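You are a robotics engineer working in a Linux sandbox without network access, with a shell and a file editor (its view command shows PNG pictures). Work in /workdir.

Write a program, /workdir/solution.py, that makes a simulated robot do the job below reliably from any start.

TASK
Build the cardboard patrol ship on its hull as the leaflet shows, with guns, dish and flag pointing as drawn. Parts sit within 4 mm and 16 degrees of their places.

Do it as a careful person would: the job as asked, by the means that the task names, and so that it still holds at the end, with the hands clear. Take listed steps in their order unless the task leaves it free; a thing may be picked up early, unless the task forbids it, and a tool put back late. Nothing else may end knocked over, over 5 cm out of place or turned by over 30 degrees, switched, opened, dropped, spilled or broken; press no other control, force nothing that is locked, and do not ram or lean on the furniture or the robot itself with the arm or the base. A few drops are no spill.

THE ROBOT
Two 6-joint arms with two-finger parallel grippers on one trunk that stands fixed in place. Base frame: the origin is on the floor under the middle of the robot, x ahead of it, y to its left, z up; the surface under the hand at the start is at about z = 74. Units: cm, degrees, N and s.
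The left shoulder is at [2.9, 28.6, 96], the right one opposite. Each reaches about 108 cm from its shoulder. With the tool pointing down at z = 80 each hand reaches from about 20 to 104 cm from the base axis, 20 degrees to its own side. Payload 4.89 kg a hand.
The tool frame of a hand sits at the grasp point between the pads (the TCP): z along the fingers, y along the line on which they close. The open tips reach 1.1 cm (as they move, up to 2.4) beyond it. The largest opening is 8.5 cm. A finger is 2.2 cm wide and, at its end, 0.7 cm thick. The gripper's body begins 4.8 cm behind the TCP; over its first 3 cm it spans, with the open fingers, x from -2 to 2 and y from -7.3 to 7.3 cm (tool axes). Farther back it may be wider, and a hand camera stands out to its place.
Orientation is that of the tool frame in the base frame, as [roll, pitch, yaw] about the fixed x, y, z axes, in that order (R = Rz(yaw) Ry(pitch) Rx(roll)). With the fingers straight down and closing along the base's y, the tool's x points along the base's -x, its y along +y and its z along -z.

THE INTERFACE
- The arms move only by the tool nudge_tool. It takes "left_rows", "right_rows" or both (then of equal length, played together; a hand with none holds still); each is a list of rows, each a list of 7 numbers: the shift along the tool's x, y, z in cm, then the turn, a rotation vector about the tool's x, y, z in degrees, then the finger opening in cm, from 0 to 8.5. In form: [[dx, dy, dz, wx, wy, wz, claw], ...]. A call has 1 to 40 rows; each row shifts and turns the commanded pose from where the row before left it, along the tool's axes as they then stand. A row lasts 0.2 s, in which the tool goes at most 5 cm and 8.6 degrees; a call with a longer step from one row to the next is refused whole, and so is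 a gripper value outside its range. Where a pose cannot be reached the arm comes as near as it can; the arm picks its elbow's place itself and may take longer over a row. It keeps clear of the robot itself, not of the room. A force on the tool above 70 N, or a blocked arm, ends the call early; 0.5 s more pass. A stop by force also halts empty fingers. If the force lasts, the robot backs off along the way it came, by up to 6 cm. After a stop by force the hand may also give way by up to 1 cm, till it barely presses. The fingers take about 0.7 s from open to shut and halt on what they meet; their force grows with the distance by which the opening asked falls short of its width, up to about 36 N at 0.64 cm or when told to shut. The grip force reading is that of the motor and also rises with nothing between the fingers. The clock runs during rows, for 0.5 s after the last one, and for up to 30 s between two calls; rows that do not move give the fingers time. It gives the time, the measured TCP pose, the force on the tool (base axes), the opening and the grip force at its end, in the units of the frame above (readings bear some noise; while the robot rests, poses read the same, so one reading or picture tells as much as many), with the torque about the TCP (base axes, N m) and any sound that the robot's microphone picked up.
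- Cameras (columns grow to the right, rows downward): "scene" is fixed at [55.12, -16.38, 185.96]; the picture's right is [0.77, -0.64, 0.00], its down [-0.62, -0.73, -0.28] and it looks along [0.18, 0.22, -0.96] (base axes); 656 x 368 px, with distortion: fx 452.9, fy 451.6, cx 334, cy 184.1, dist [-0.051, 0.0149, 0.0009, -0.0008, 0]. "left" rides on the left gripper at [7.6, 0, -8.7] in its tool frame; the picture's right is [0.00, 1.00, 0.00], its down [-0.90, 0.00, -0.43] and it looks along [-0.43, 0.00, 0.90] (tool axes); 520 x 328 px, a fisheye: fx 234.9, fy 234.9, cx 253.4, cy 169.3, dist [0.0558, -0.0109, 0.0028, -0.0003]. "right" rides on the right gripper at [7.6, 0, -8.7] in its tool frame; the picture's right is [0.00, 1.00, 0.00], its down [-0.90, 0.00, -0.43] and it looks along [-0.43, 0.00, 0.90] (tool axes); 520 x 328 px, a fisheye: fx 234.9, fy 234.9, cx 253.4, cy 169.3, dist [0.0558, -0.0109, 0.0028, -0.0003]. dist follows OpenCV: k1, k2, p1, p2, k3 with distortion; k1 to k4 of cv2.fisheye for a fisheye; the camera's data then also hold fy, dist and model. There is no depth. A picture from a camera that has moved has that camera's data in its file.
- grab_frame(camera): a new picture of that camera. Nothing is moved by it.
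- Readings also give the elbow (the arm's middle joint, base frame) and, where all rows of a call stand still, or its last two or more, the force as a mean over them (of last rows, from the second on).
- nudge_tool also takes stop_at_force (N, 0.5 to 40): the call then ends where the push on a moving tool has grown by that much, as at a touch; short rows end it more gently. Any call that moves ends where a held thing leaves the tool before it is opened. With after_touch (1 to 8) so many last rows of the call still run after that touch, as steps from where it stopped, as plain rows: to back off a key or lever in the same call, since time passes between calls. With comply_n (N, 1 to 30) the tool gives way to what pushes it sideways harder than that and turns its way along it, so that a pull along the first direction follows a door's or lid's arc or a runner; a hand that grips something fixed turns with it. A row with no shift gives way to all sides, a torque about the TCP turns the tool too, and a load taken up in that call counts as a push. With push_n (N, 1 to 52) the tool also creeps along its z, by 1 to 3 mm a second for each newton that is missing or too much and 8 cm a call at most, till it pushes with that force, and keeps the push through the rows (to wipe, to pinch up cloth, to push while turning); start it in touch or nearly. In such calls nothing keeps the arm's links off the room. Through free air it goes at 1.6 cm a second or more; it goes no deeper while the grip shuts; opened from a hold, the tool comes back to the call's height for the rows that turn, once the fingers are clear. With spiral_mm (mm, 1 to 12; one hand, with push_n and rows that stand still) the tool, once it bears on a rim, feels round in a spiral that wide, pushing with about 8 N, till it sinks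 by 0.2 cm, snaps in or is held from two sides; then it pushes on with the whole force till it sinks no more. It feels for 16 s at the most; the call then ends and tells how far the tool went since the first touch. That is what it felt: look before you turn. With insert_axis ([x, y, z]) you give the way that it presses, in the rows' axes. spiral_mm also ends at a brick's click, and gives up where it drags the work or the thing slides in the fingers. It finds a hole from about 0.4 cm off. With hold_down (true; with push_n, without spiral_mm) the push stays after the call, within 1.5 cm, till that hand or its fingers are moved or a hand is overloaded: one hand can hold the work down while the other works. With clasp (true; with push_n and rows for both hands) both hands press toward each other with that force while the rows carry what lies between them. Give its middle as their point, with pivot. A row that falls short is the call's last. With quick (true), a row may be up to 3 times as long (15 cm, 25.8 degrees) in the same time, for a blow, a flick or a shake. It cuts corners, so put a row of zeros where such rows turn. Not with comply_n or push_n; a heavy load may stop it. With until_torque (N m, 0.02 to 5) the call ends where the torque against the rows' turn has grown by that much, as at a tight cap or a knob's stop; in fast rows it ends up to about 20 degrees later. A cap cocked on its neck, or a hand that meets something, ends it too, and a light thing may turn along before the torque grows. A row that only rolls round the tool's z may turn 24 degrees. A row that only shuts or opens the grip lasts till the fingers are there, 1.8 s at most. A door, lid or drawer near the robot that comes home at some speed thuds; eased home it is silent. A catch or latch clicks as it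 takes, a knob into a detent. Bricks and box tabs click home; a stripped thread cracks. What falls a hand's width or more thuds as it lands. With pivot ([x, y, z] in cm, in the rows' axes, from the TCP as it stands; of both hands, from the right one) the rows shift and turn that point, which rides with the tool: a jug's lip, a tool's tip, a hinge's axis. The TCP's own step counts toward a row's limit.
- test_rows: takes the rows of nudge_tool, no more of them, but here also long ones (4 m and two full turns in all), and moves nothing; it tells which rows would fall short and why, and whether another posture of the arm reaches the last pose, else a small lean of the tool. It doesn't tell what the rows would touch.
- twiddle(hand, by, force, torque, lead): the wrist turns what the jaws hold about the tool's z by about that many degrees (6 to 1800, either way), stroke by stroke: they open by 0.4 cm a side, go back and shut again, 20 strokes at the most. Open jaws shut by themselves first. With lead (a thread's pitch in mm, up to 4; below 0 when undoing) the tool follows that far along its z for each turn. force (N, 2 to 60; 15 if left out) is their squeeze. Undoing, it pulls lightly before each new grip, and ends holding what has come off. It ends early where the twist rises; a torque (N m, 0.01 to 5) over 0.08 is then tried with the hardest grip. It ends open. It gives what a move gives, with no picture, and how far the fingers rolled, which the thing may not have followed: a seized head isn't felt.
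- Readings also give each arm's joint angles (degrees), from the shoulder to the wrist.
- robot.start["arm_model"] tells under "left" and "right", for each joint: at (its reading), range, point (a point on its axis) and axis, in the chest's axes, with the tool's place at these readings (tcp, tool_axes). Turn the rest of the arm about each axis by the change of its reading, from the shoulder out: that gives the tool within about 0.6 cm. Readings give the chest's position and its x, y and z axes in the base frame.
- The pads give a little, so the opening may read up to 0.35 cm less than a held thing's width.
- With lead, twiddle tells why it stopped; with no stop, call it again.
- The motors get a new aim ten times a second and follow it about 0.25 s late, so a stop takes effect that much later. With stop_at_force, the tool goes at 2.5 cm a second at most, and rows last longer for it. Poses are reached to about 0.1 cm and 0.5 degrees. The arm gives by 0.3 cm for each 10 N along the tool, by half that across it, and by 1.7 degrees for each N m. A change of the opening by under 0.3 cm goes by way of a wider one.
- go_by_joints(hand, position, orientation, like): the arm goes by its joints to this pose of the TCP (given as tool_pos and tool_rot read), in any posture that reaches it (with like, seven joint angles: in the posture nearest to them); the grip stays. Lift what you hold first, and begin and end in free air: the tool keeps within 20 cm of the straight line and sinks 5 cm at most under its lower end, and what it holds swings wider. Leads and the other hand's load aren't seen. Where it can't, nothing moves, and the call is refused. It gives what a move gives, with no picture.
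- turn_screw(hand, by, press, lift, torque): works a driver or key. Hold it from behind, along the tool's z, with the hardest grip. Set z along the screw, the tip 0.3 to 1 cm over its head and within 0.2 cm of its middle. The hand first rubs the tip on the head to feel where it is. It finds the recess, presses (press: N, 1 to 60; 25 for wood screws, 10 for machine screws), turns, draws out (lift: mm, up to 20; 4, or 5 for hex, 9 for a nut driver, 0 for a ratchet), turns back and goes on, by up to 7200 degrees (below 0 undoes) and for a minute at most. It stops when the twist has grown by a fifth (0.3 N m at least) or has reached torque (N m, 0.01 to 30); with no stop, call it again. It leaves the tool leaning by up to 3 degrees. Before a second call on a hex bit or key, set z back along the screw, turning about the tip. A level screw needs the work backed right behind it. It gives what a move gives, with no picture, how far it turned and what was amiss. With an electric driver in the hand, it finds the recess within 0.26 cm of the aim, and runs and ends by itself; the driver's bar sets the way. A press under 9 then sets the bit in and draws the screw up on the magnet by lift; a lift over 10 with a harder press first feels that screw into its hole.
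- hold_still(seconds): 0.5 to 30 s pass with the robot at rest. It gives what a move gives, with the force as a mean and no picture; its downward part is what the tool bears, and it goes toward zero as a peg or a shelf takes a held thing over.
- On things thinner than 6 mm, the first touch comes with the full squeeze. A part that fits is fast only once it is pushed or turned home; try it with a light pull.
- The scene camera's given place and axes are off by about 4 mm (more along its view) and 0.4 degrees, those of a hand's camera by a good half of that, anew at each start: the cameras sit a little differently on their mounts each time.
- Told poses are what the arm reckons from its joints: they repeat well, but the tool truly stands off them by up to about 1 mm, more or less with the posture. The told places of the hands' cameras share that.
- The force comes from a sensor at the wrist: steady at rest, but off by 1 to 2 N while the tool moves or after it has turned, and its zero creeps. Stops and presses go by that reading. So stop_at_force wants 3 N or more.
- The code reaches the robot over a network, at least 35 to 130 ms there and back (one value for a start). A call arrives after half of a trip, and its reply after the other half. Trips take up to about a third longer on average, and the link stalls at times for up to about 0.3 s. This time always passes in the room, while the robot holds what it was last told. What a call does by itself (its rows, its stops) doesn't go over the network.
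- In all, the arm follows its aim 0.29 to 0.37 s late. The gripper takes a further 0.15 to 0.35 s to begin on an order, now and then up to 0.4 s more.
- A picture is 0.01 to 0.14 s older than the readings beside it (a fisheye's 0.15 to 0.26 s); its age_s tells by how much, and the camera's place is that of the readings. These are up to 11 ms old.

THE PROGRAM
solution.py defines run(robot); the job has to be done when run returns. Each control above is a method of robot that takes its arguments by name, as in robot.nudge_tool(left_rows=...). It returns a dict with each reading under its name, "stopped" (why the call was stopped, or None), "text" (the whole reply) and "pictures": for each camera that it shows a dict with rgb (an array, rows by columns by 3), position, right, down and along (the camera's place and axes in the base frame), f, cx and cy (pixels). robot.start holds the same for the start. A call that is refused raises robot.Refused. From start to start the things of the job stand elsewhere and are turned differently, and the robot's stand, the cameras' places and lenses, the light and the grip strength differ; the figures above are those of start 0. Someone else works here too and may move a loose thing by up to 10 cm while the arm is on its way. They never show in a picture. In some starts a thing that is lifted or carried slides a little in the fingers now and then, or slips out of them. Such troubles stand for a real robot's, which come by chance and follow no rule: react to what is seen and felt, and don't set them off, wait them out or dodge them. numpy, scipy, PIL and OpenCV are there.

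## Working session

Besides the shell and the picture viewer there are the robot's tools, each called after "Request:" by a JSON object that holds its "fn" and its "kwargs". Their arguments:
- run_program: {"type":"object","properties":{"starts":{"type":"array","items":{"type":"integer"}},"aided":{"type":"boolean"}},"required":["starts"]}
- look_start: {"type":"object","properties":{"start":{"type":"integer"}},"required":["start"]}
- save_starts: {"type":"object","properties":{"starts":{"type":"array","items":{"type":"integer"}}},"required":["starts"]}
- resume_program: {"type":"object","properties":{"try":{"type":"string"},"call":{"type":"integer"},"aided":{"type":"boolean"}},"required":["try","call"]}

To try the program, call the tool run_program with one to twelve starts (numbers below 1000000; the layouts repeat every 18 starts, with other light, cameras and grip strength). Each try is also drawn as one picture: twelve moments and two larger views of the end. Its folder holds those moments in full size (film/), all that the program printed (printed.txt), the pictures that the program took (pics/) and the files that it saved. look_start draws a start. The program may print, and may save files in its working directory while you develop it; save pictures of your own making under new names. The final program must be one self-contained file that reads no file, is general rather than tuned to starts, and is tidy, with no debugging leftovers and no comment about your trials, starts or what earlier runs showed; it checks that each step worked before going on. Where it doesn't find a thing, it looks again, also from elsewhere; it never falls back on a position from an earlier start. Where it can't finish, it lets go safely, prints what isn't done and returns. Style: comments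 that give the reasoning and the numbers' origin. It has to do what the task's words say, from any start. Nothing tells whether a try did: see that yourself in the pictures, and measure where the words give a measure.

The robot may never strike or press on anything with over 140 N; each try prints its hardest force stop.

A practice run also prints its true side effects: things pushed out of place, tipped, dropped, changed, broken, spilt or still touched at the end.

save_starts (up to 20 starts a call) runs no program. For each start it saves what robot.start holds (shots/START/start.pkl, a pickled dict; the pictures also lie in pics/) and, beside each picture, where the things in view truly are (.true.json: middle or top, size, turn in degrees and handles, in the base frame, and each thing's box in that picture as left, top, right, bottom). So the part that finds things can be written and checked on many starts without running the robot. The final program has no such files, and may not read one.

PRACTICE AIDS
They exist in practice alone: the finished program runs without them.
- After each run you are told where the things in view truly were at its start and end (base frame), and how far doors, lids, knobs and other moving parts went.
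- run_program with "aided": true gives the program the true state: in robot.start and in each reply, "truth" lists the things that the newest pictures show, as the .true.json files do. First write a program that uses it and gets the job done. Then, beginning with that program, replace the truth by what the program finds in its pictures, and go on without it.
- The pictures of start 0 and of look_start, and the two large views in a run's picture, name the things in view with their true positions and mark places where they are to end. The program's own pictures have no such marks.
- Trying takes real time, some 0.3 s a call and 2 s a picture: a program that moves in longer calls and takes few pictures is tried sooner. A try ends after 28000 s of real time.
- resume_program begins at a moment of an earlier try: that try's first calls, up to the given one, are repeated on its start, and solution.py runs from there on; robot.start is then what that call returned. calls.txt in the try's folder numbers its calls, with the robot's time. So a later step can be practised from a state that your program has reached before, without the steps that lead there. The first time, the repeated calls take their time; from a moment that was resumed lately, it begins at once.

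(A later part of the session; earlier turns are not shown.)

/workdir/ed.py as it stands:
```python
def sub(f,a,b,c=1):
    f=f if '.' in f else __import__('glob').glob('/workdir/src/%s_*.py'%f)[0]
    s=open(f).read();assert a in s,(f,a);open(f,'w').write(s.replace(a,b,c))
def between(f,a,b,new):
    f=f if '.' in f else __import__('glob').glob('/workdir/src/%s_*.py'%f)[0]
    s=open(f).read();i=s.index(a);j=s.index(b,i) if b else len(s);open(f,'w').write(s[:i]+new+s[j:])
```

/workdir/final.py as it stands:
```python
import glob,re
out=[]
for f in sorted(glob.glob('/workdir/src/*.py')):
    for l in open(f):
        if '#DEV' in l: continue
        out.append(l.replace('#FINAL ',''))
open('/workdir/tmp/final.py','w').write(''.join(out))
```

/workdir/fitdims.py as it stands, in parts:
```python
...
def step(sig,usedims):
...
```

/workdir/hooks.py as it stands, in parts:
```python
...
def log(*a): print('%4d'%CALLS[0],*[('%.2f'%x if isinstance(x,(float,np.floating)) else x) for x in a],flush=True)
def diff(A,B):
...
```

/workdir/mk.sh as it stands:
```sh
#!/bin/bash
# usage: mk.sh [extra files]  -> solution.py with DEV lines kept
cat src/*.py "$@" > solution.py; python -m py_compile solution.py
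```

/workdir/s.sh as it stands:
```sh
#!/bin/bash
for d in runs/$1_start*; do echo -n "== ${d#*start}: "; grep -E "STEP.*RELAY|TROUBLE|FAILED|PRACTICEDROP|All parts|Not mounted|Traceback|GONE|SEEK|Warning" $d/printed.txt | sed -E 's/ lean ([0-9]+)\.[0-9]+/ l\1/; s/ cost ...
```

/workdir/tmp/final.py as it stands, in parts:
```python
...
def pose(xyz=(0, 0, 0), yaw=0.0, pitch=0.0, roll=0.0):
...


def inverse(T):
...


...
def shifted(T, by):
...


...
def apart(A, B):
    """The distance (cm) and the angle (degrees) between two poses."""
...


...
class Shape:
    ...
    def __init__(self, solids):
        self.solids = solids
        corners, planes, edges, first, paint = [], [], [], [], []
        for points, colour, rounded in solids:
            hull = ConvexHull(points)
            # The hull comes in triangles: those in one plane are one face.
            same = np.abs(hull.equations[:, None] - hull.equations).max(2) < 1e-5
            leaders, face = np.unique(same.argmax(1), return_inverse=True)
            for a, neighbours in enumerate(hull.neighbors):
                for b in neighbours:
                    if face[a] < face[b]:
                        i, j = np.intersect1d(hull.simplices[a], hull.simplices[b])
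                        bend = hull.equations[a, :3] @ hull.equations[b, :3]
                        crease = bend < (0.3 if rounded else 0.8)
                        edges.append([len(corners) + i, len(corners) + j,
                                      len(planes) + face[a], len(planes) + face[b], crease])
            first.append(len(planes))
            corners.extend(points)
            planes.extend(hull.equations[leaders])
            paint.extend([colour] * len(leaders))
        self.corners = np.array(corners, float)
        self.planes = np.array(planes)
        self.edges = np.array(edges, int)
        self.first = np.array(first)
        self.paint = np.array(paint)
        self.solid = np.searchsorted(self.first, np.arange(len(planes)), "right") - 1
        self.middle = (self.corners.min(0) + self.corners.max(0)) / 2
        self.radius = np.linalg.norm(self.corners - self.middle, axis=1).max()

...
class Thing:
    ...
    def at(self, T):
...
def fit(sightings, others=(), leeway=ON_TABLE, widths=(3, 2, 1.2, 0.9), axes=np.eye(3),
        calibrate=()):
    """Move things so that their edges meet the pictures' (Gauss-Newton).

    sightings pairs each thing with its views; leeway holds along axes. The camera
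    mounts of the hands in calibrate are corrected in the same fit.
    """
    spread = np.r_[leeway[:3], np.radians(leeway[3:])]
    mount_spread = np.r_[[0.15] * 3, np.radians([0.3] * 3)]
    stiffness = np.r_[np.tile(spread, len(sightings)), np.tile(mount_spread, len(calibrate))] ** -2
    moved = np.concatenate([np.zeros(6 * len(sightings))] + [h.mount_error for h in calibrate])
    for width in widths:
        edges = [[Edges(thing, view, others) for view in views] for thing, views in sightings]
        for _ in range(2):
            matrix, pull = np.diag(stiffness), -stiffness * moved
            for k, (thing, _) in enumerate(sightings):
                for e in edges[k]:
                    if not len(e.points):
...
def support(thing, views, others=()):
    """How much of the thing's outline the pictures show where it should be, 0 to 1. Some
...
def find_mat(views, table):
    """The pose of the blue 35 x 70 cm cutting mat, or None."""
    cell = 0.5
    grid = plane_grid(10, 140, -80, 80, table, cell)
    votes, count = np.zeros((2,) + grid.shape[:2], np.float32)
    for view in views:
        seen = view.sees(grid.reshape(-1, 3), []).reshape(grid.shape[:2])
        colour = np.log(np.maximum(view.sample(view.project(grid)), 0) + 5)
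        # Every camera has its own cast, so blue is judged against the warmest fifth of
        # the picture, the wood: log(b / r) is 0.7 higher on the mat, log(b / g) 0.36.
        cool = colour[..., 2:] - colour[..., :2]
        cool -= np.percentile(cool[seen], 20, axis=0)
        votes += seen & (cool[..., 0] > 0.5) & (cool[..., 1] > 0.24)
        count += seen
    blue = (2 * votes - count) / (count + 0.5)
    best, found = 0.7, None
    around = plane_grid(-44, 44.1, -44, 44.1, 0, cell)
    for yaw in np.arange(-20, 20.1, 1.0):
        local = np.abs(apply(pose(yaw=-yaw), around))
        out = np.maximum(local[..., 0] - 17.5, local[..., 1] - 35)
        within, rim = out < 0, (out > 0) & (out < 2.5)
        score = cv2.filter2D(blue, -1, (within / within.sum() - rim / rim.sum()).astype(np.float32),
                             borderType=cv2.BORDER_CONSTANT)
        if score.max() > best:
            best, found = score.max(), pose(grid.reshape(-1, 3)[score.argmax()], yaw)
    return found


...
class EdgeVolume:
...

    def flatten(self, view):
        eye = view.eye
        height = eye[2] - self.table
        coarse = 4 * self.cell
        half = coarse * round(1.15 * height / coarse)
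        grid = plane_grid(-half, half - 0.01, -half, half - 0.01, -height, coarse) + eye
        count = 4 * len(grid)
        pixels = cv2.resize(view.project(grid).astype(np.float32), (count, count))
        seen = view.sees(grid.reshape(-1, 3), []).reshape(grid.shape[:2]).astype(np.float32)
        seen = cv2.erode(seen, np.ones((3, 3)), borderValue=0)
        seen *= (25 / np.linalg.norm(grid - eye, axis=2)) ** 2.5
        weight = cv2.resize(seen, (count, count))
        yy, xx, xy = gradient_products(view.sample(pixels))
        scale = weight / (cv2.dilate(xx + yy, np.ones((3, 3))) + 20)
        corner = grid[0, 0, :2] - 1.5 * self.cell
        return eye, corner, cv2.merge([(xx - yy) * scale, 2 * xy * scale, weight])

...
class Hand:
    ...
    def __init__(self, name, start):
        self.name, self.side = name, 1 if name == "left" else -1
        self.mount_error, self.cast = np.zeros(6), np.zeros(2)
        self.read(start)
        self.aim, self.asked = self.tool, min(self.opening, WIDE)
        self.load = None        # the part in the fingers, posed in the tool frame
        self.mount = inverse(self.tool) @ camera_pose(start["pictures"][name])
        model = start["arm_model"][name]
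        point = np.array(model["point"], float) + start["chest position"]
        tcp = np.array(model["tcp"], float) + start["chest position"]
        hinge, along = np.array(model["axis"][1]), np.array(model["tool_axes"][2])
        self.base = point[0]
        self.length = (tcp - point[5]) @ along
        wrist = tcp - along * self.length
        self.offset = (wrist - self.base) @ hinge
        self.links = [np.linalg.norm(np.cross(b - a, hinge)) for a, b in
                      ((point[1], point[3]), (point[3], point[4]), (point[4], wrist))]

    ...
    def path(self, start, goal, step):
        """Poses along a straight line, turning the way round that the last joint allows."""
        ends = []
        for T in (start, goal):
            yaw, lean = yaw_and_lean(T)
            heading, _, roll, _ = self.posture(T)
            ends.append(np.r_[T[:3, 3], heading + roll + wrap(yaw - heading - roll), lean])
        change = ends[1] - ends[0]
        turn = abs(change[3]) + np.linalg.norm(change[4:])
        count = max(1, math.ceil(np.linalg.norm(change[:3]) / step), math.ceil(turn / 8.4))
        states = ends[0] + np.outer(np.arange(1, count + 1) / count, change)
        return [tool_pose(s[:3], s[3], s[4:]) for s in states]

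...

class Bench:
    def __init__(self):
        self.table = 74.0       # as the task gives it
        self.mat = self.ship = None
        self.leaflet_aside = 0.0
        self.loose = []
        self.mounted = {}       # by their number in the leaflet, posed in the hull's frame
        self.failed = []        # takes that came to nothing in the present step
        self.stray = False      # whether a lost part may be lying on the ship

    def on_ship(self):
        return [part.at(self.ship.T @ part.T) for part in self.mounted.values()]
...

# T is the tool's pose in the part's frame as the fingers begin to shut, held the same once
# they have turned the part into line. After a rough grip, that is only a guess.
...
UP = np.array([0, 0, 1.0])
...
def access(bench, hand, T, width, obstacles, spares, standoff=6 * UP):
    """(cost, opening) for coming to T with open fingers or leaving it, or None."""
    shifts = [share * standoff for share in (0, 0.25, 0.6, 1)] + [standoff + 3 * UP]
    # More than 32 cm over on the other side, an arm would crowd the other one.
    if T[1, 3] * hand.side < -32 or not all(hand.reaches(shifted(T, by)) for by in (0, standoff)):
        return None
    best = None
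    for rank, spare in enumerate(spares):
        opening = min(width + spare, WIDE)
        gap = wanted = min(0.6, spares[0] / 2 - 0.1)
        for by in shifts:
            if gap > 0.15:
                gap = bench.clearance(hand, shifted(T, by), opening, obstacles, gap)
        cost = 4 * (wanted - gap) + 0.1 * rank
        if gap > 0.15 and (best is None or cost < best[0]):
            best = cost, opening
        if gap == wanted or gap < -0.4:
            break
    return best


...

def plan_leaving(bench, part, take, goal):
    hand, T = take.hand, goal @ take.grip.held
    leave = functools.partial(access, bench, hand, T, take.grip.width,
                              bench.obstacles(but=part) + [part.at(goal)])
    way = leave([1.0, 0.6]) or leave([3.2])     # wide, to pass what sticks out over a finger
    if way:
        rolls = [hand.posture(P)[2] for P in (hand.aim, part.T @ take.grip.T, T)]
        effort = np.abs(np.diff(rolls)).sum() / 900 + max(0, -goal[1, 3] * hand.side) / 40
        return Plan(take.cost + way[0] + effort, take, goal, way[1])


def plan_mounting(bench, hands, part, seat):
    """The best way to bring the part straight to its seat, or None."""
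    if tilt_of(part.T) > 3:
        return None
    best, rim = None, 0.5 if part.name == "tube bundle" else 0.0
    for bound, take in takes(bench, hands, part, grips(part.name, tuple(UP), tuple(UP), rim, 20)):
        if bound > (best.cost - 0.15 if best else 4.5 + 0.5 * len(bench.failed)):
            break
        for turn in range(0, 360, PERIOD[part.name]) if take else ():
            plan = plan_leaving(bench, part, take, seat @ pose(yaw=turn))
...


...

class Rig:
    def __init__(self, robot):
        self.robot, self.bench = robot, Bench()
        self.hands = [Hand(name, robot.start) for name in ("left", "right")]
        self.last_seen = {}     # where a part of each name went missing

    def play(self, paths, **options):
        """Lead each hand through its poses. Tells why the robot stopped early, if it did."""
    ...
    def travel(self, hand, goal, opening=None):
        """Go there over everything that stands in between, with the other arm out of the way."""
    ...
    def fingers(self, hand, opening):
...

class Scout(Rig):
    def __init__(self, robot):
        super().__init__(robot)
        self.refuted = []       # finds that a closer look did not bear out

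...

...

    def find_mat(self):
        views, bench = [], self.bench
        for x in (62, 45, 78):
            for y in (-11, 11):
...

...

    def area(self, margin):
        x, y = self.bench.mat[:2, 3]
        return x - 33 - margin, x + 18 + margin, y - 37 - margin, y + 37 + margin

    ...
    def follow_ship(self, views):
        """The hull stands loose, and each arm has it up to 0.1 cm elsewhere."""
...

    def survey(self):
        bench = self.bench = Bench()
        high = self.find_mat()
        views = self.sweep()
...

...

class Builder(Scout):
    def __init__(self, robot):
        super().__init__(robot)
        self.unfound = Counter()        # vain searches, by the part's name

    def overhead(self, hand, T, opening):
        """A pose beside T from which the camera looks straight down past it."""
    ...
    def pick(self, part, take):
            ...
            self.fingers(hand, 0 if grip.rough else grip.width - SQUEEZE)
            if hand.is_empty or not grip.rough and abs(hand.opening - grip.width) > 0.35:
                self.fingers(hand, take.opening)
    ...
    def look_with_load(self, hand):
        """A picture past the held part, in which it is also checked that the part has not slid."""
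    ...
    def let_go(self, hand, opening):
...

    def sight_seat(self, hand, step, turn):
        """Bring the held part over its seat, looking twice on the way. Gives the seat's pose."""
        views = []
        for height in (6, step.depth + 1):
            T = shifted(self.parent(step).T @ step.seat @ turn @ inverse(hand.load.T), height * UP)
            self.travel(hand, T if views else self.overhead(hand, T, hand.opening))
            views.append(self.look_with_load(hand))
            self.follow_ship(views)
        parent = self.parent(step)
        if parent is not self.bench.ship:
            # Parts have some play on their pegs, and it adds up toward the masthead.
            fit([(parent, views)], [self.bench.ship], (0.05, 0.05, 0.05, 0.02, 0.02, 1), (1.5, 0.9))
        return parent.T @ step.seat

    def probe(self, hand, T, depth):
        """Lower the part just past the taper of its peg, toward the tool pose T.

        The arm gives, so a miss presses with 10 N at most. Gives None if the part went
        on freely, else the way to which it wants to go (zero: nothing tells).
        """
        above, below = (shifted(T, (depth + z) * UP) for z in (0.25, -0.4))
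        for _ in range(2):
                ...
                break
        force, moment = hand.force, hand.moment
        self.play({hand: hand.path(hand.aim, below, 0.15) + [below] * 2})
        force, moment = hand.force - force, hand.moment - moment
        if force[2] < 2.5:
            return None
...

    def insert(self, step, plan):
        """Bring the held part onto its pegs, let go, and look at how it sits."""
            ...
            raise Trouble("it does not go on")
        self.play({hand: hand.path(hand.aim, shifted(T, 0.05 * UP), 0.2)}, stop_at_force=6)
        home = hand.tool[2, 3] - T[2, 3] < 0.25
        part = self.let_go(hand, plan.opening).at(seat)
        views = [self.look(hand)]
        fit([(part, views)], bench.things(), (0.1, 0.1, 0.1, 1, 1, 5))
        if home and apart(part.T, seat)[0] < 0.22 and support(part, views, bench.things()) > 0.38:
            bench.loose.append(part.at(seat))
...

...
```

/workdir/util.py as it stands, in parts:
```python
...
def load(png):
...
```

```bash
cd /workdir && python - <<'E'
from ed import *
sub('j','(0.05, 0.05, 0.05, 0.02, 0.02, 1), (1.5, 0.9))','(0.05, 0.05, 0.01, 0.02, 0.02, 1), (1.5, 0.9))')
sub('j','''        return parent.T @ step.seat

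''','''        # The height follows from the parts' sizes, to within the arm's own error of 0.1 cm.
        over = parent.T[2, 3] - self.parent(step).T[2, 3] + self.bench.ship.T[2, 3] - self.bench.table
        return shifted(parent.T @ step.seat, (np.clip(over, -0.1, 0.1) - over) * UP)

''')
between('j','    def sight_seat(self','    def probe(self','''    def sight_seat(self, hand, step, turn):
        """Bring the held part over its seat, looking twice on the way. Gives the seat's pose."""
        ship, views = self.bench.ship, []
        for height in (6, step.depth + 1):
            T = shifted(self.parent(step).T @ step.seat @ turn @ inverse(hand.load.T), height * UP)
            self.travel(hand, T if views else self.overhead(hand, T, hand.opening))
            views.append(self.look_with_load(hand))
            self.follow_ship(views)
        parent = self.parent(step)
        level = (parent.T @ step.seat)[2, 3] - ship.T[2, 3] + self.bench.table
        if parent is not ship:
            # Parts have some play on their pegs, and it adds up toward the masthead.
            was = parent.T  #DEV
            fit([(parent, views)], [ship], (0.05, 0.05, 0.02, 0.02, 0.02, 1), (1.5, 0.9))
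            log("  parent", diff(was, parent.T), support(parent, views, [self.bench.ship]))  #DEV
        seat = parent.T @ step.seat
        # The parts' sizes tell the height, but for the arm's own error of up to 0.1 cm.
        seat[2, 3] = np.clip(seat[2, 3], level - 0.1, level + 0.1)
        return seat

''')
sub('j','''        The arm gives, so a miss presses with 10 N at most. Gives None if the part went
        on freely, else the way to which it wants to go (zero: nothing tells).
''','''        The arm gives, so a miss presses with about 13 N. Gives None if the part went
        on freely, else the way to which it wants to go (zero: nothing tells).
''')
sub('j','''        force, moment = hand.force, hand.moment
        self.play({hand: hand.path(hand.aim, below, 0.15) + [below] * 2})
        force, moment = hand.force - force, hand.moment - moment
''','''        hand.tare, moment = hand.force, hand.moment
        self.play({hand: hand.path(hand.aim, below, 0.15) + [below] * 2})
        force, moment = hand.force - hand.tare, hand.moment - moment
''')
sub('f','''        self.load = None  ''','''        self.tare = self.force  # what the force reads just before a touch
        self.load = None  ''')
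sub('j','''    def insert(self''','''    def ease_home(self, hand, T):
        """Lower the part the rest of the way to the tool pose T. Tells whether it got there.

        Steps of 0.35 cm keep the push under 12 N, and after each the hand gives way to the peg:
        the arm bends by 0.015 cm for each newton from the side.
        """
        for _ in range(8):
            T = shifted(T, np.clip(0.015 * (hand.force - hand.tare), -0.1, 0.1) * [1, 1, 0])
            height = max(hand.tool[2, 3] - T[2, 3] - 0.35, 0.05)
            goal = shifted(T, height * UP)
            self.play({hand: hand.path(hand.aim, goal, 0.2) + [goal] * 2})
            log("  EASE", (hand.tool - T)[:3, 3], hand.force - hand.tare)  #DEV
            if height < 0.1 and hand.tool[2, 3] - T[2, 3] < 0.25:
                return True
        return False

    def insert(self''')
between('j','        self.play({hand: hand.path(hand.aim, shifted(T, 0.05 * UP), 0.2)}','        part = self.let_go(hand, plan.opening).at(seat)','''        home = self.ease_home(hand, T)
        log("  DOWN", (hand.tool - T)[:3, 3], hand.force)  #DEV
''')
E
./mk.sh hooks.py; python final.py; awk 'length>100' tmp/final.py
```

```text
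(no output)
```

Request:
{"fn": "run_program", "kwargs": {"starts": [39,36,41,43,45,46]}}

```text
start 39: the program ran to its end; ended at 1353 s after 599 calls; force stops 0; side effects: none; picture: runs/021_start39/film.png
truly, at the start (base frame, cm): model hull middle [61.8, 0.9, 77.6], turned -91.0 degrees; deckhouse middle [77.8, 28.9, 75.8], turned -156.0 degrees; bridge middle [83.0, 4.7, 75.9], turned 5.0 degrees; mast tower middle [79.9, 19.3, 77.1], turned 53.0 degrees; mast platform middle [47.9, -23.9, 75.0], turned 91.0 degrees; mast middle [94.2, -27.5, 76.1], turned 140.0 degrees; radar dish middle [81.3, -20.8, 75.6], turned 142.0 degrees; red flag middle [80.4, -25.1, 76.2], turned -76.0 degrees; radome middle [71.4, -20.7, 75.1], turned -80.0 degrees; gun platform middle [51.4, 9.0, 75.6], turned 145.0 degrees; main gun middle [44.3, 23.8, 74.9], turned 82.0 degrees; anchor locker middle [50.6, -35.1, 74.7], turned 61.0 degrees; tube cradle middle [79.7, 12.8, 74.7], turned -90.0 degrees; tube bundle middle [73.5, 0.9, 74.7], turned 27.0 degrees; tube bundle middle [73.4, -7.9, 74.7], turned -154.0 degrees; hangar middle [73.0, 8.2, 75.8], turned 1.0 degrees
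truly, at the end (base frame, cm): model hull middle [61.8, 0.9, 77.6], turned -91.0 degrees; deckhouse middle [61.9, 4.0, 81.8], turned -91.0 degrees; bridge middle [61.8, 2.0, 84.3], turned -91.0 degrees; mast tower middle [61.8, 0.3, 88.1], turned -2.0 degrees; mast platform middle [61.8, 1.2, 90.0], turned -92.0 degrees; mast middle [61.8, 0.3, 92.1], turned 178.0 degrees; radar dish middle [61.9, 2.8, 91.6], turned -90.0 degrees; red flag middle [61.8, -0.2, 95.4], turned -91.0 degrees; radome middle [61.9, 3.5, 86.1], turned -35.0 degrees; gun platform middle [62.0, 12.9, 81.6], turned 89.0 degrees; main gun middle [62.1, 15.1, 83.1], turned -91.0 degrees; anchor locker middle [62.1, 17.5, 80.7], turned 89.0 degrees; tube cradle middle [61.7, -5.1, 80.7], turned -91.0 degrees; tube bundle middle [61.7, -6.6, 81.7], turned 89.0 degrees; tube bundle middle [61.7, -3.6, 81.7], turned -91.0 degrees; hangar middle [61.6, -11.1, 81.8], turned -91.0 degrees

start 36: the program ran to its end; ended at 846 s after 469 calls; force stops 0; side effects: none; picture: runs/021_start36/film.png
truly, at the start (base frame, cm): model hull middle [73.7, 0.0, 77.6], turned -89.0 degrees; deckhouse middle [85.7, 23.0, 75.8], turned -90.0 degrees; bridge middle [96.3, 30.0, 75.9], turned 7.0 degrees; mast tower middle [61.0, -1.2, 77.1], turned -6.0 degrees; mast platform middle [53.8, 6.8, 75.0], turned 6.0 degrees; mast middle [94.5, 11.1, 76.1], turned -115.0 degrees; radar dish middle [82.7, -20.2, 75.6], turned 60.0 degrees; red flag middle [97.3, -34.5, 76.2], turned -56.0 degrees; radome middle [60.4, -19.9, 75.1], turned -141.0 degrees; gun platform middle [51.5, 15.3, 75.6], turned 167.0 degrees; main gun middle [65.3, 28.8, 74.9], turned -22.0 degrees; anchor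 locker middle [70.0, -24.9, 74.7], turned 49.0 degrees; tube cradle middle [93.9, 21.2, 74.7], turned 134.0 degrees; tube bundle middle [99.5, -30.1, 74.7], turned 97.0 degrees; tube bundle middle [86.7, 12.6, 74.7], turned 30.0 degrees; hangar middle [85.1, 3.7, 75.8], turned -61.0 degrees
truly, at the end (base frame, cm): model hull middle [73.7, 0.0, 77.6], turned -89.0 degrees; deckhouse middle [73.6, 3.1, 81.8], turned -88.0 degrees; bridge middle [73.7, 1.1, 84.3], turned -88.0 degrees; mast tower middle [73.8, -0.6, 88.1], turned 1.0 degrees; mast platform middle [73.8, 0.3, 90.0], turned -89.0 degrees; mast middle [73.8, -0.5, 92.1], turned -179.0 degrees; radar dish middle [73.7, 2.0, 91.5], turned -89.0 degrees; red flag middle [73.8, -0.9, 95.5], turned -89.0 degrees; radome middle [73.7, 2.6, 86.1], turned -154.0 degrees; gun platform middle [73.4, 12.0, 81.6], turned 91.0 degrees; main gun middle [73.3, 14.2, 83.1], turned -89.0 degrees; anchor locker middle [73.3, 16.6, 80.7], turned 92.0 degrees; tube cradle middle [73.8, -6.0, 80.7], turned 91.0 degrees; tube bundle middle [73.8, -7.5, 81.7], turned 91.0 degrees; tube bundle middle [73.8, -4.6, 81.7], turned 91.0 degrees; hangar middle [74.0, -12.1, 81.8], turned -88.0 degrees

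start 41: the program ran to its end; ended at 1217 s after 587 calls; force stops 0; side effects: none; picture: runs/021_start41/film.png
truly, at the start (base frame, cm): model hull middle [63.5, 3.0, 77.6], turned -90.0 degrees; deckhouse middle [57.5, 32.8, 75.8], turned -100.0 degrees; bridge middle [75.6, 12.5, 75.9], turned -125.0 degrees; mast tower middle [44.2, 10.6, 77.1], turned -98.0 degrees; mast platform middle [92.2, -25.9, 75.0], turned -169.0 degrees; mast middle [54.1, 5.9, 76.1], turned -61.0 degrees; radar dish middle [43.7, -23.7, 75.6], turned 160.0 degrees; red flag middle [67.1, -26.1, 76.2], turned 136.0 degrees; radome middle [63.2, -21.8, 75.1], turned 10.0 degrees; gun platform middle [69.0, 31.9, 75.6], turned 138.0 degrees; main gun middle [48.5, 19.8, 74.9], turned -18.0 degrees; anchor locker middle [72.6, -23.8, 74.7], turned -137.0 degrees; tube cradle middle [84.2, 22.8, 74.7], turned -171.0 degrees; tube bundle middle [83.3, 5.7, 74.7], turned -169.0 degrees; tube bundle middle [49.7, 3.1, 74.7], turned -175.0 degrees; hangar middle [77.3, 36.2, 75.8], turned 73.0 degrees
truly, at the end (base frame, cm): model hull middle [63.5, 3.0, 77.6], turned -90.0 degrees; deckhouse middle [63.5, 6.1, 81.8], turned -90.0 degrees; bridge middle [63.4, 4.1, 84.3], turned -91.0 degrees; mast tower middle [63.4, 2.4, 88.1], turned -91.0 degrees; mast platform middle [63.4, 3.3, 90.0], turned -90.0 degrees; mast middle [63.4, 2.4, 92.1], turned -1.0 degrees; radar dish middle [63.4, 4.9, 91.6], turned -91.0 degrees; red flag middle [63.5, 1.9, 95.4], turned -90.0 degrees; radome middle [63.4, 5.6, 86.1], turned 82.0 degrees; gun platform middle [63.5, 15.0, 81.6], turned -90.0 degrees; main gun middle [63.6, 17.2, 83.1], turned -91.0 degrees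; anchor locker middle [63.5, 19.6, 80.7], turned -90.0 degrees; tube cradle middle [63.5, -3.0, 80.7], turned 90.0 degrees; tube bundle middle [63.5, -4.5, 81.7], turned -90.0 degrees; tube bundle middle [63.5, -1.4, 81.7], turned -90.0 degrees; hangar middle [63.5, -9.0, 81.8], turned -90.0 degrees

start 43: the program ran to its end; ended at 1109 s after 554 calls; force stops 0; side effects: none; picture: runs/021_start43/film.png
truly, at the start (base frame, cm): model hull middle [72.9, -2.9, 77.6], turned -90.0 degrees; deckhouse middle [87.1, 13.6, 75.8], turned 167.0 degrees; bridge middle [56.7, 9.5, 75.9], turned 66.0 degrees; mast tower middle [81.8, 31.0, 77.1], turned 90.0 degrees; mast platform middle [83.4, -9.2, 75.0], turned -99.0 degrees; mast middle [63.8, -28.2, 76.1], turned 17.0 degrees; radar dish middle [61.3, -4.7, 75.6], turned -43.0 degrees; red flag middle [101.3, -34.3, 76.2], turned 151.0 degrees; radome middle [71.9, -31.7, 75.1], turned 89.0 degrees; gun platform middle [74.1, 25.8, 75.6], turned -53.0 degrees; main gun middle [58.6, 1.2, 74.9], turned -165.0 degrees; anchor locker middle [75.8, -35.8, 74.7], turned 56.0 degrees; tube cradle middle [85.5, 1.9, 74.7], turned 124.0 degrees; tube bundle middle [89.0, 29.4, 74.7], turned -112.0 degrees; tube bundle middle [82.4, -21.0, 74.7], turned 17.0 degrees; hangar middle [92.1, -7.7, 75.8], turned -92.0 degrees
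truly, at the end (base frame, cm): model hull middle [72.9, -2.9, 77.6], turned -90.0 degrees; deckhouse middle [72.9, 0.2, 81.8], turned -90.0 degrees; bridge middle [73.0, -1.8, 84.3], turned -90.0 degrees; mast tower middle [73.0, -3.5, 88.1], turned 90.0 degrees; mast platform middle [73.0, -2.6, 90.0], turned -90.0 degrees; mast middle [73.0, -3.5, 92.1], turned -1.0 degrees; radar dish middle [73.0, -1.0, 91.5], turned -89.0 degrees; red flag middle [73.0, -3.8, 95.4], turned -91.0 degrees; radome middle [73.0, -0.3, 86.1], turned 116.0 degrees; gun platform middle [72.9, 9.0, 81.6], turned -90.0 degrees; main gun middle [72.9, 11.2, 83.1], turned -90.0 degrees; anchor locker middle [72.9, 13.7, 80.7], turned 90.0 degrees; tube cradle middle [73.0, -8.9, 80.7], turned 90.0 degrees; tube bundle middle [73.0, -10.4, 81.7], turned -91.0 degrees; tube bundle middle [73.0, -7.5, 81.7], turned 90.0 degrees; hangar middle [73.0, -15.0, 81.8], turned -90.0 degrees

start 45: the program ran to its end; ended at 877 s after 467 calls; force stops 0; side effects: none; picture: runs/021_start45/film.png
truly, at the start (base frame, cm): model hull middle [73.5, 3.0, 77.6], turned -90.0 degrees; deckhouse middle [86.3, 25.0, 75.8], turned -1.0 degrees; bridge middle [80.3, 38.1, 75.9], turned -160.0 degrees; mast tower middle [63.7, -5.7, 77.1], turned 28.0 degrees; mast platform middle [83.1, 3.3, 75.0], turned 102.0 degrees; mast middle [96.0, -29.3, 76.1], turned 43.0 degrees; radar dish middle [55.6, -14.7, 75.6], turned -61.0 degrees; red flag middle [62.5, -19.7, 76.2], turned 67.0 degrees; radome middle [93.6, -2.7, 75.1], turned -19.0 degrees; gun platform middle [64.1, 37.1, 75.6], turned -43.0 degrees; main gun middle [61.5, 10.6, 74.9], turned -28.0 degrees;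 anchor locker middle [76.5, -24.2, 74.7], turned -171.0 degrees; tube cradle middle [90.1, 16.2, 74.7], turned 21.0 degrees; tube bundle middle [95.4, 34.3, 74.7], turned -19.0 degrees; tube bundle middle [90.8, 38.1, 74.7], turned 168.0 degrees; hangar middle [92.7, 6.9, 75.8], turned 87.0 degrees
truly, at the end (base frame, cm): model hull middle [73.5, 3.0, 77.6], turned -90.0 degrees; deckhouse middle [73.5, 6.1, 81.8], turned -90.0 degrees; bridge middle [73.5, 4.2, 84.3], turned -90.0 degrees; mast tower middle [73.4, 2.5, 88.1], turned 90.0 degrees; mast platform middle [73.4, 3.4, 90.0], turned -90.0 degrees; mast middle [73.4, 2.6, 92.1], turned 90.0 degrees; radar dish middle [73.4, 5.0, 91.5], turned -90.0 degrees; red flag middle [73.4, 2.2, 95.5], turned -90.0 degrees; radome middle [73.5, 5.7, 86.1], turned 1.0 degrees; gun platform middle [73.5, 15.0, 81.6], turned -90.0 degrees; main gun middle [73.6, 17.2, 83.1], turned -90.0 degrees; anchor locker middle [73.5, 19.6, 80.7], turned 180.0 degrees; tube cradle middle [73.5, -3.0, 80.7], turned 90.0 degrees; tube bundle middle [73.5, -1.4, 81.7], turned -91.0 degrees; tube bundle middle [73.5, -4.5, 81.7], turned 89.0 degrees; hangar middle [73.5, -9.0, 81.8], turned -90.0 degrees

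start 46: the program ran to its end; ended at 833 s after 464 calls; force stops 0; side effects: none; picture: runs/021_start46/film.png
truly, at the start (base frame, cm): model hull middle [72.6, 4.4, 77.6], turned -89.0 degrees; deckhouse middle [84.1, 33.9, 75.8], turned -80.0 degrees; bridge middle [85.9, 16.8, 75.9], turned -15.0 degrees; mast tower middle [61.3, 7.2, 77.1], turned 171.0 degrees; mast platform middle [84.0, 0.8, 75.0], turned -65.0 degrees; mast middle [61.2, -0.4, 76.1], turned -123.0 degrees; radar dish middle [82.8, -5.5, 75.6], turned 79.0 degrees; red flag middle [92.2, -12.6, 76.2], turned -76.0 degrees; radome middle [60.8, -8.6, 75.1], turned 28.0 degrees; gun platform middle [68.6, 32.9, 75.6], turned -85.0 degrees; main gun middle [52.7, 22.3, 74.9], turned -16.0 degrees; anchor locker middle [52.4, -11.6, 74.7], turned 43.0 degrees; tube cradle middle [94.4, 19.9, 74.7], turned -92.0 degrees; tube bundle middle [95.2, 30.4, 74.7], turned 149.0 degrees; tube bundle middle [92.0, 7.7, 74.7], turned -29.0 degrees; hangar middle [93.3, 0.6, 75.8], turned -66.0 degrees
truly, at the end (base frame, cm): model hull middle [72.6, 4.4, 77.6], turned -89.0 degrees; deckhouse middle [72.5, 7.5, 81.8], turned -89.0 degrees; bridge middle [72.6, 5.5, 84.3], turned -89.0 degrees; mast tower middle [72.6, 3.8, 88.1], turned -179.0 degrees; mast platform middle [72.6, 4.7, 90.0], turned -89.0 degrees; mast middle [72.6, 3.8, 92.1], turned -89.0 degrees; radar dish middle [72.5, 6.3, 91.6], turned -88.0 degrees; red flag middle [72.6, 3.3, 95.4], turned -90.0 degrees; radome middle [72.6, 7.1, 86.1], turned 36.0 degrees; gun platform middle [72.4, 16.4, 81.6], turned -89.0 degrees; main gun middle [72.4, 18.6, 83.1], turned -89.0 degrees; anchor locker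 middle [72.4, 21.0, 80.7], turned 91.0 degrees; tube cradle middle [72.7, -1.6, 80.7], turned -89.0 degrees; tube bundle middle [72.7, -3.1, 81.7], turned 91.0 degrees; tube bundle middle [72.7, 0.0, 81.7], turned -89.0 degrees; hangar middle [72.8, -7.6, 81.8], turned -89.0 degrees
```

```bash
cd /workdir; ./s.sh 021; cat > t3.py <<'E'
import re,glob,sys,numpy as np
np.set_printoptions(precision=1,suppress=True,linewidth=200)
num=lambda l:[float(x) for x in re.findall(r'-?\d+\.\d*(?:e[-+]\d+)?',l)]
R=[];L=[]
for d in sorted(glob.glob('runs/%s_*'%sys.argv[1])):
    E=[]
    for l in open(d+'/printed.txt'):
        if 'CHECKPOINT' in l:st=int(l.split()[2])
        if 'EASE' in l:E.append(num(l))
        if 'DOWN' in l:
            E=np.array(E);R+=list(E);L.append(E[-1])
            if np.abs(E[:,3:]).max()>7 or E[-1,2]>.17:print(d[-2:],st,*[e[2:] for e in E])
            E=[]
for A in (np.array(R),np.array(L)):print(np.percentile(np.hypot(A[:,3],A[:,4]),[50,90,99,100]),np.percentile(A[:,5],[0,50,90,99,100]))
E
python t3.py 021
```

```text
== 36: OK;
== 39:  145 MOVED; 158 SEEK tube bundle 0.63; 189 tube bundle right l0 w 1.40 0>0 ; 293 SLIP; 306 SEEK small gun 0.62; 328 SLIP; 341 SEEK small gun 0.62;OK;
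== 41:  88 MOVED; 100 SEEK gun platform 0.74; 197 TROUBLE it has slid in the fingers; 239 SLIP; 251 SEEK helideck 0.83; 499 SLIP; 511 SEEK mast 0.66;OK;
== 43:  111 SLIP; 123 SEEK deckhouse 0.73; 199 SLIP; 212 SEEK tube bundle 0.73;OK;
== 45: OK;
== 46: OK;
[0.4 0.8 1.3 3.3] [-1.1  0.1  0.6  1.6  3. ]
[0.3 0.8 1.2 1.3] [-0.8  0.2  0.6  1.6  2. ]
```

```bash
cd /workdir && python - <<'E'
from ed import *
sub('a','''                        crease = bend <''','''                        # The facets of a rounded solid show no line between them.
                        crease = bend <''')
sub('d','''    mount_spread = np.r_[[0.15] * 3, np.radians([0.3] * 3)]
''','''    mount_spread = np.r_[[0.15] * 3, np.radians([0.3] * 3)]     # from the robot's description
''')
sub('e0','''    best, found = 0.7, None
''','''    # Blue within and none in a 2.5 cm rim scores up to 2; a table of one colour scores 0.
    best, found = 0.7, None
''')
sub('e1','''    def flatten(self, view):
''','''    def flatten(self, view):
        """A picture's edges as laid on the table; near ones are sharper and weigh more."""
''')
sub('f','''        count = max(1, math.ceil''','''        # A row may turn by 8.6 degrees at most.
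        count = max(1, math.ceil''')
sub('g','''# T is the tool's pose in the part's frame''','''# Costs only rank the choices. One unit is about as bad as a lean of 25 degrees, pads that are
# 1.2 cm off the middle, or 0.25 cm less room beside the fingers.
# T is the tool's pose in the part's frame''')
sub('g','''    """(cost, opening) for coming to T with open fingers or leaving it, or None."""''',
'''    """(cost, opening) for coming to T with open fingers or leaving it, or None.

    The fingers open by one of spares over the width. They keep 0.15 cm off everything, a
    little more than the arm's error, and up to 0.6 cm where there is room.
    """''')
sub('g','''        if bound > (best.cost - 0.15''','''        # Rather than with a very poor grip, the part is first laid where it can be taken well.
        if bound > (best.cost - 0.15''')
sub('g','''def plan_leaving(bench, part, take, goal):
''','''def plan_leaving(bench, part, take, goal):
    """The plan to leave the taken part at goal, or None if the fingers have no room there."""
''')
sub('h','''class Rig:
''','''class Rig:
    """Moves the hands and takes their pictures."""

''')
sub('i','''class Scout(Rig):
''','''class Scout(Rig):
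    """Finds out what stands where."""

''')
sub('j','''class Builder(Scout):
''','''class Builder(Scout):
    """Takes the parts to their places."""

''')
sub('g','''class Bench:
''','''class Bench:
    """What is known of the table."""

''')
sub('i','''    def find_mat(self):
''','''    def find_mat(self):
        """Look from 40 cm up: at the middle of the arms' reach, then nearer, then farther."""
''')
sub('i','''    def area(self, margin):
''','''    def area(self, margin):
        """What the sweep covers: the mat and the strip of table before it."""
''')
sub('i','''    def survey(self):
''','''    def survey(self):
        """Find the mat, the hull and the parts, and calibrate both cameras on them."""
''')
sub('j','''            if hand.is_empty or not grip.rough''','''            # The pads give by up to 0.35 cm.
            if hand.is_empty or not grip.rough''')
sub('j','''        if home and apart(part.T, seat)[0] < 0.22''','''        # One picture does if it has the part within about half of what is allowed.
        if home and apart(part.T, seat)[0] < 0.22''')
E
python final.py; awk 'length>100' tmp/final.py; cp tmp/final.py solution.py; python -m py_compile solution.py; grep -n -i -E "\blog\(\"|diff\(was|open\(|pickle|truth|trial|\bruns?\b|\bstarts?\b.*#|#.*\bstarts?\b|print\(|sys\b|DEV|FINAL" solution.py; wc solution.py; rm -rf src_v4; cp -r src src_v4; tail -62 solution.py
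```

```text
161:        run = np.arange(spacing / 2, ends[-1], spacing)
162:        which = np.searchsorted(ends, run)
163:        share = 1 - (ends[which] - run) / length[which]
799:    """Where in space the pictures agree that a level edge runs, and in which direction.
858:        # Edges that run across the others count more, or any long line would score well.
2145:                print(f"{step.name}: {trouble}")
2185:                print(f"Setback: {trouble}")
2195:                print(f"While standing clear: {trouble}")
2198:def run(robot):
2202:    finally:
2205:        print("Not mounted: " + ", ".join(undone) if undone else "All parts are mounted.")
  2205  13782 109111 solution.py
            except Trouble as trouble:
                print(f"{step.name}: {trouble}")
                unreached += isinstance(trouble, OutOfReach)
                if unreached == 2:
                    raise
        lack = "mounted" if self.bench.named(step.name) else "found"
        raise Trouble(f"the {step.name} could not be {lack}")

    def inspect(self):
        """Look the whole ship over. What is not seen in its place counts as undone again."""
        bench, ship = self.bench, self.bench.ship
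        hand, views = self.hands[bool(ship.middle[1] < 0)], []
        for x in (-9, 10):
            views += self.look_round(apply(ship.T, [x, 0, ship.height + 2.5]), 3, hand)
        self.follow_ship(views)
        for number in sorted(bench.mounted, reverse=True):
            part = bench.mounted[number].at(ship.T @ bench.mounted[number].T)
            fit([(part, views)], [ship], (0.05, 0.05, 0.05, 0.5, 0.5, 3), (1.5, 0.9))
            # A part that bears another is largely hidden by it, and needs no further proof.
            bears = any(LEAFLET[k].parent == part.name for k in bench.mounted)
            if not bears and support(part, views, [ship]) < 0.35:
                del bench.mounted[number]
                bench.rebuild_ship()
                self.take_stock(part)

    def build(self):
        """Survey, build and inspect; after a setback in any of them, go on from there."""
        surveyed = False
        for _ in range(4):
            try:
                if not surveyed:
                    self.survey()
                    surveyed = True
                for number in range(len(LEAFLET)):
                    if number not in self.bench.mounted:
                        self.mount(number)
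                self.inspect()
                if len(self.bench.mounted) == len(LEAFLET):
                    return
            except (Trouble, ValueError, IndexError, cv2.error) as trouble:
                # Pictures that leave a fit nothing to work on are a setback like any other.
                print(f"Setback: {trouble}")
                self.stand_clear()

    def stand_clear(self):
        """Set down what is held and take both hands away, as far as that can be done."""
        parking = [functools.partial(self.park, hand) for hand in self.hands]
        for action in (self.empty_hands, *parking):
            try:
                action()
            except Trouble as trouble:
                print(f"While standing clear: {trouble}")


def run(robot):
    builder = Builder(robot)
    try:
        builder.build()
    finally:
        builder.stand_clear()
        undone = [step.name for k, step in enumerate(LEAFLET) if k not in builder.bench.mounted]
        print("Not mounted: " + ", ".join(undone) if undone else "All parts are mounted.")
```

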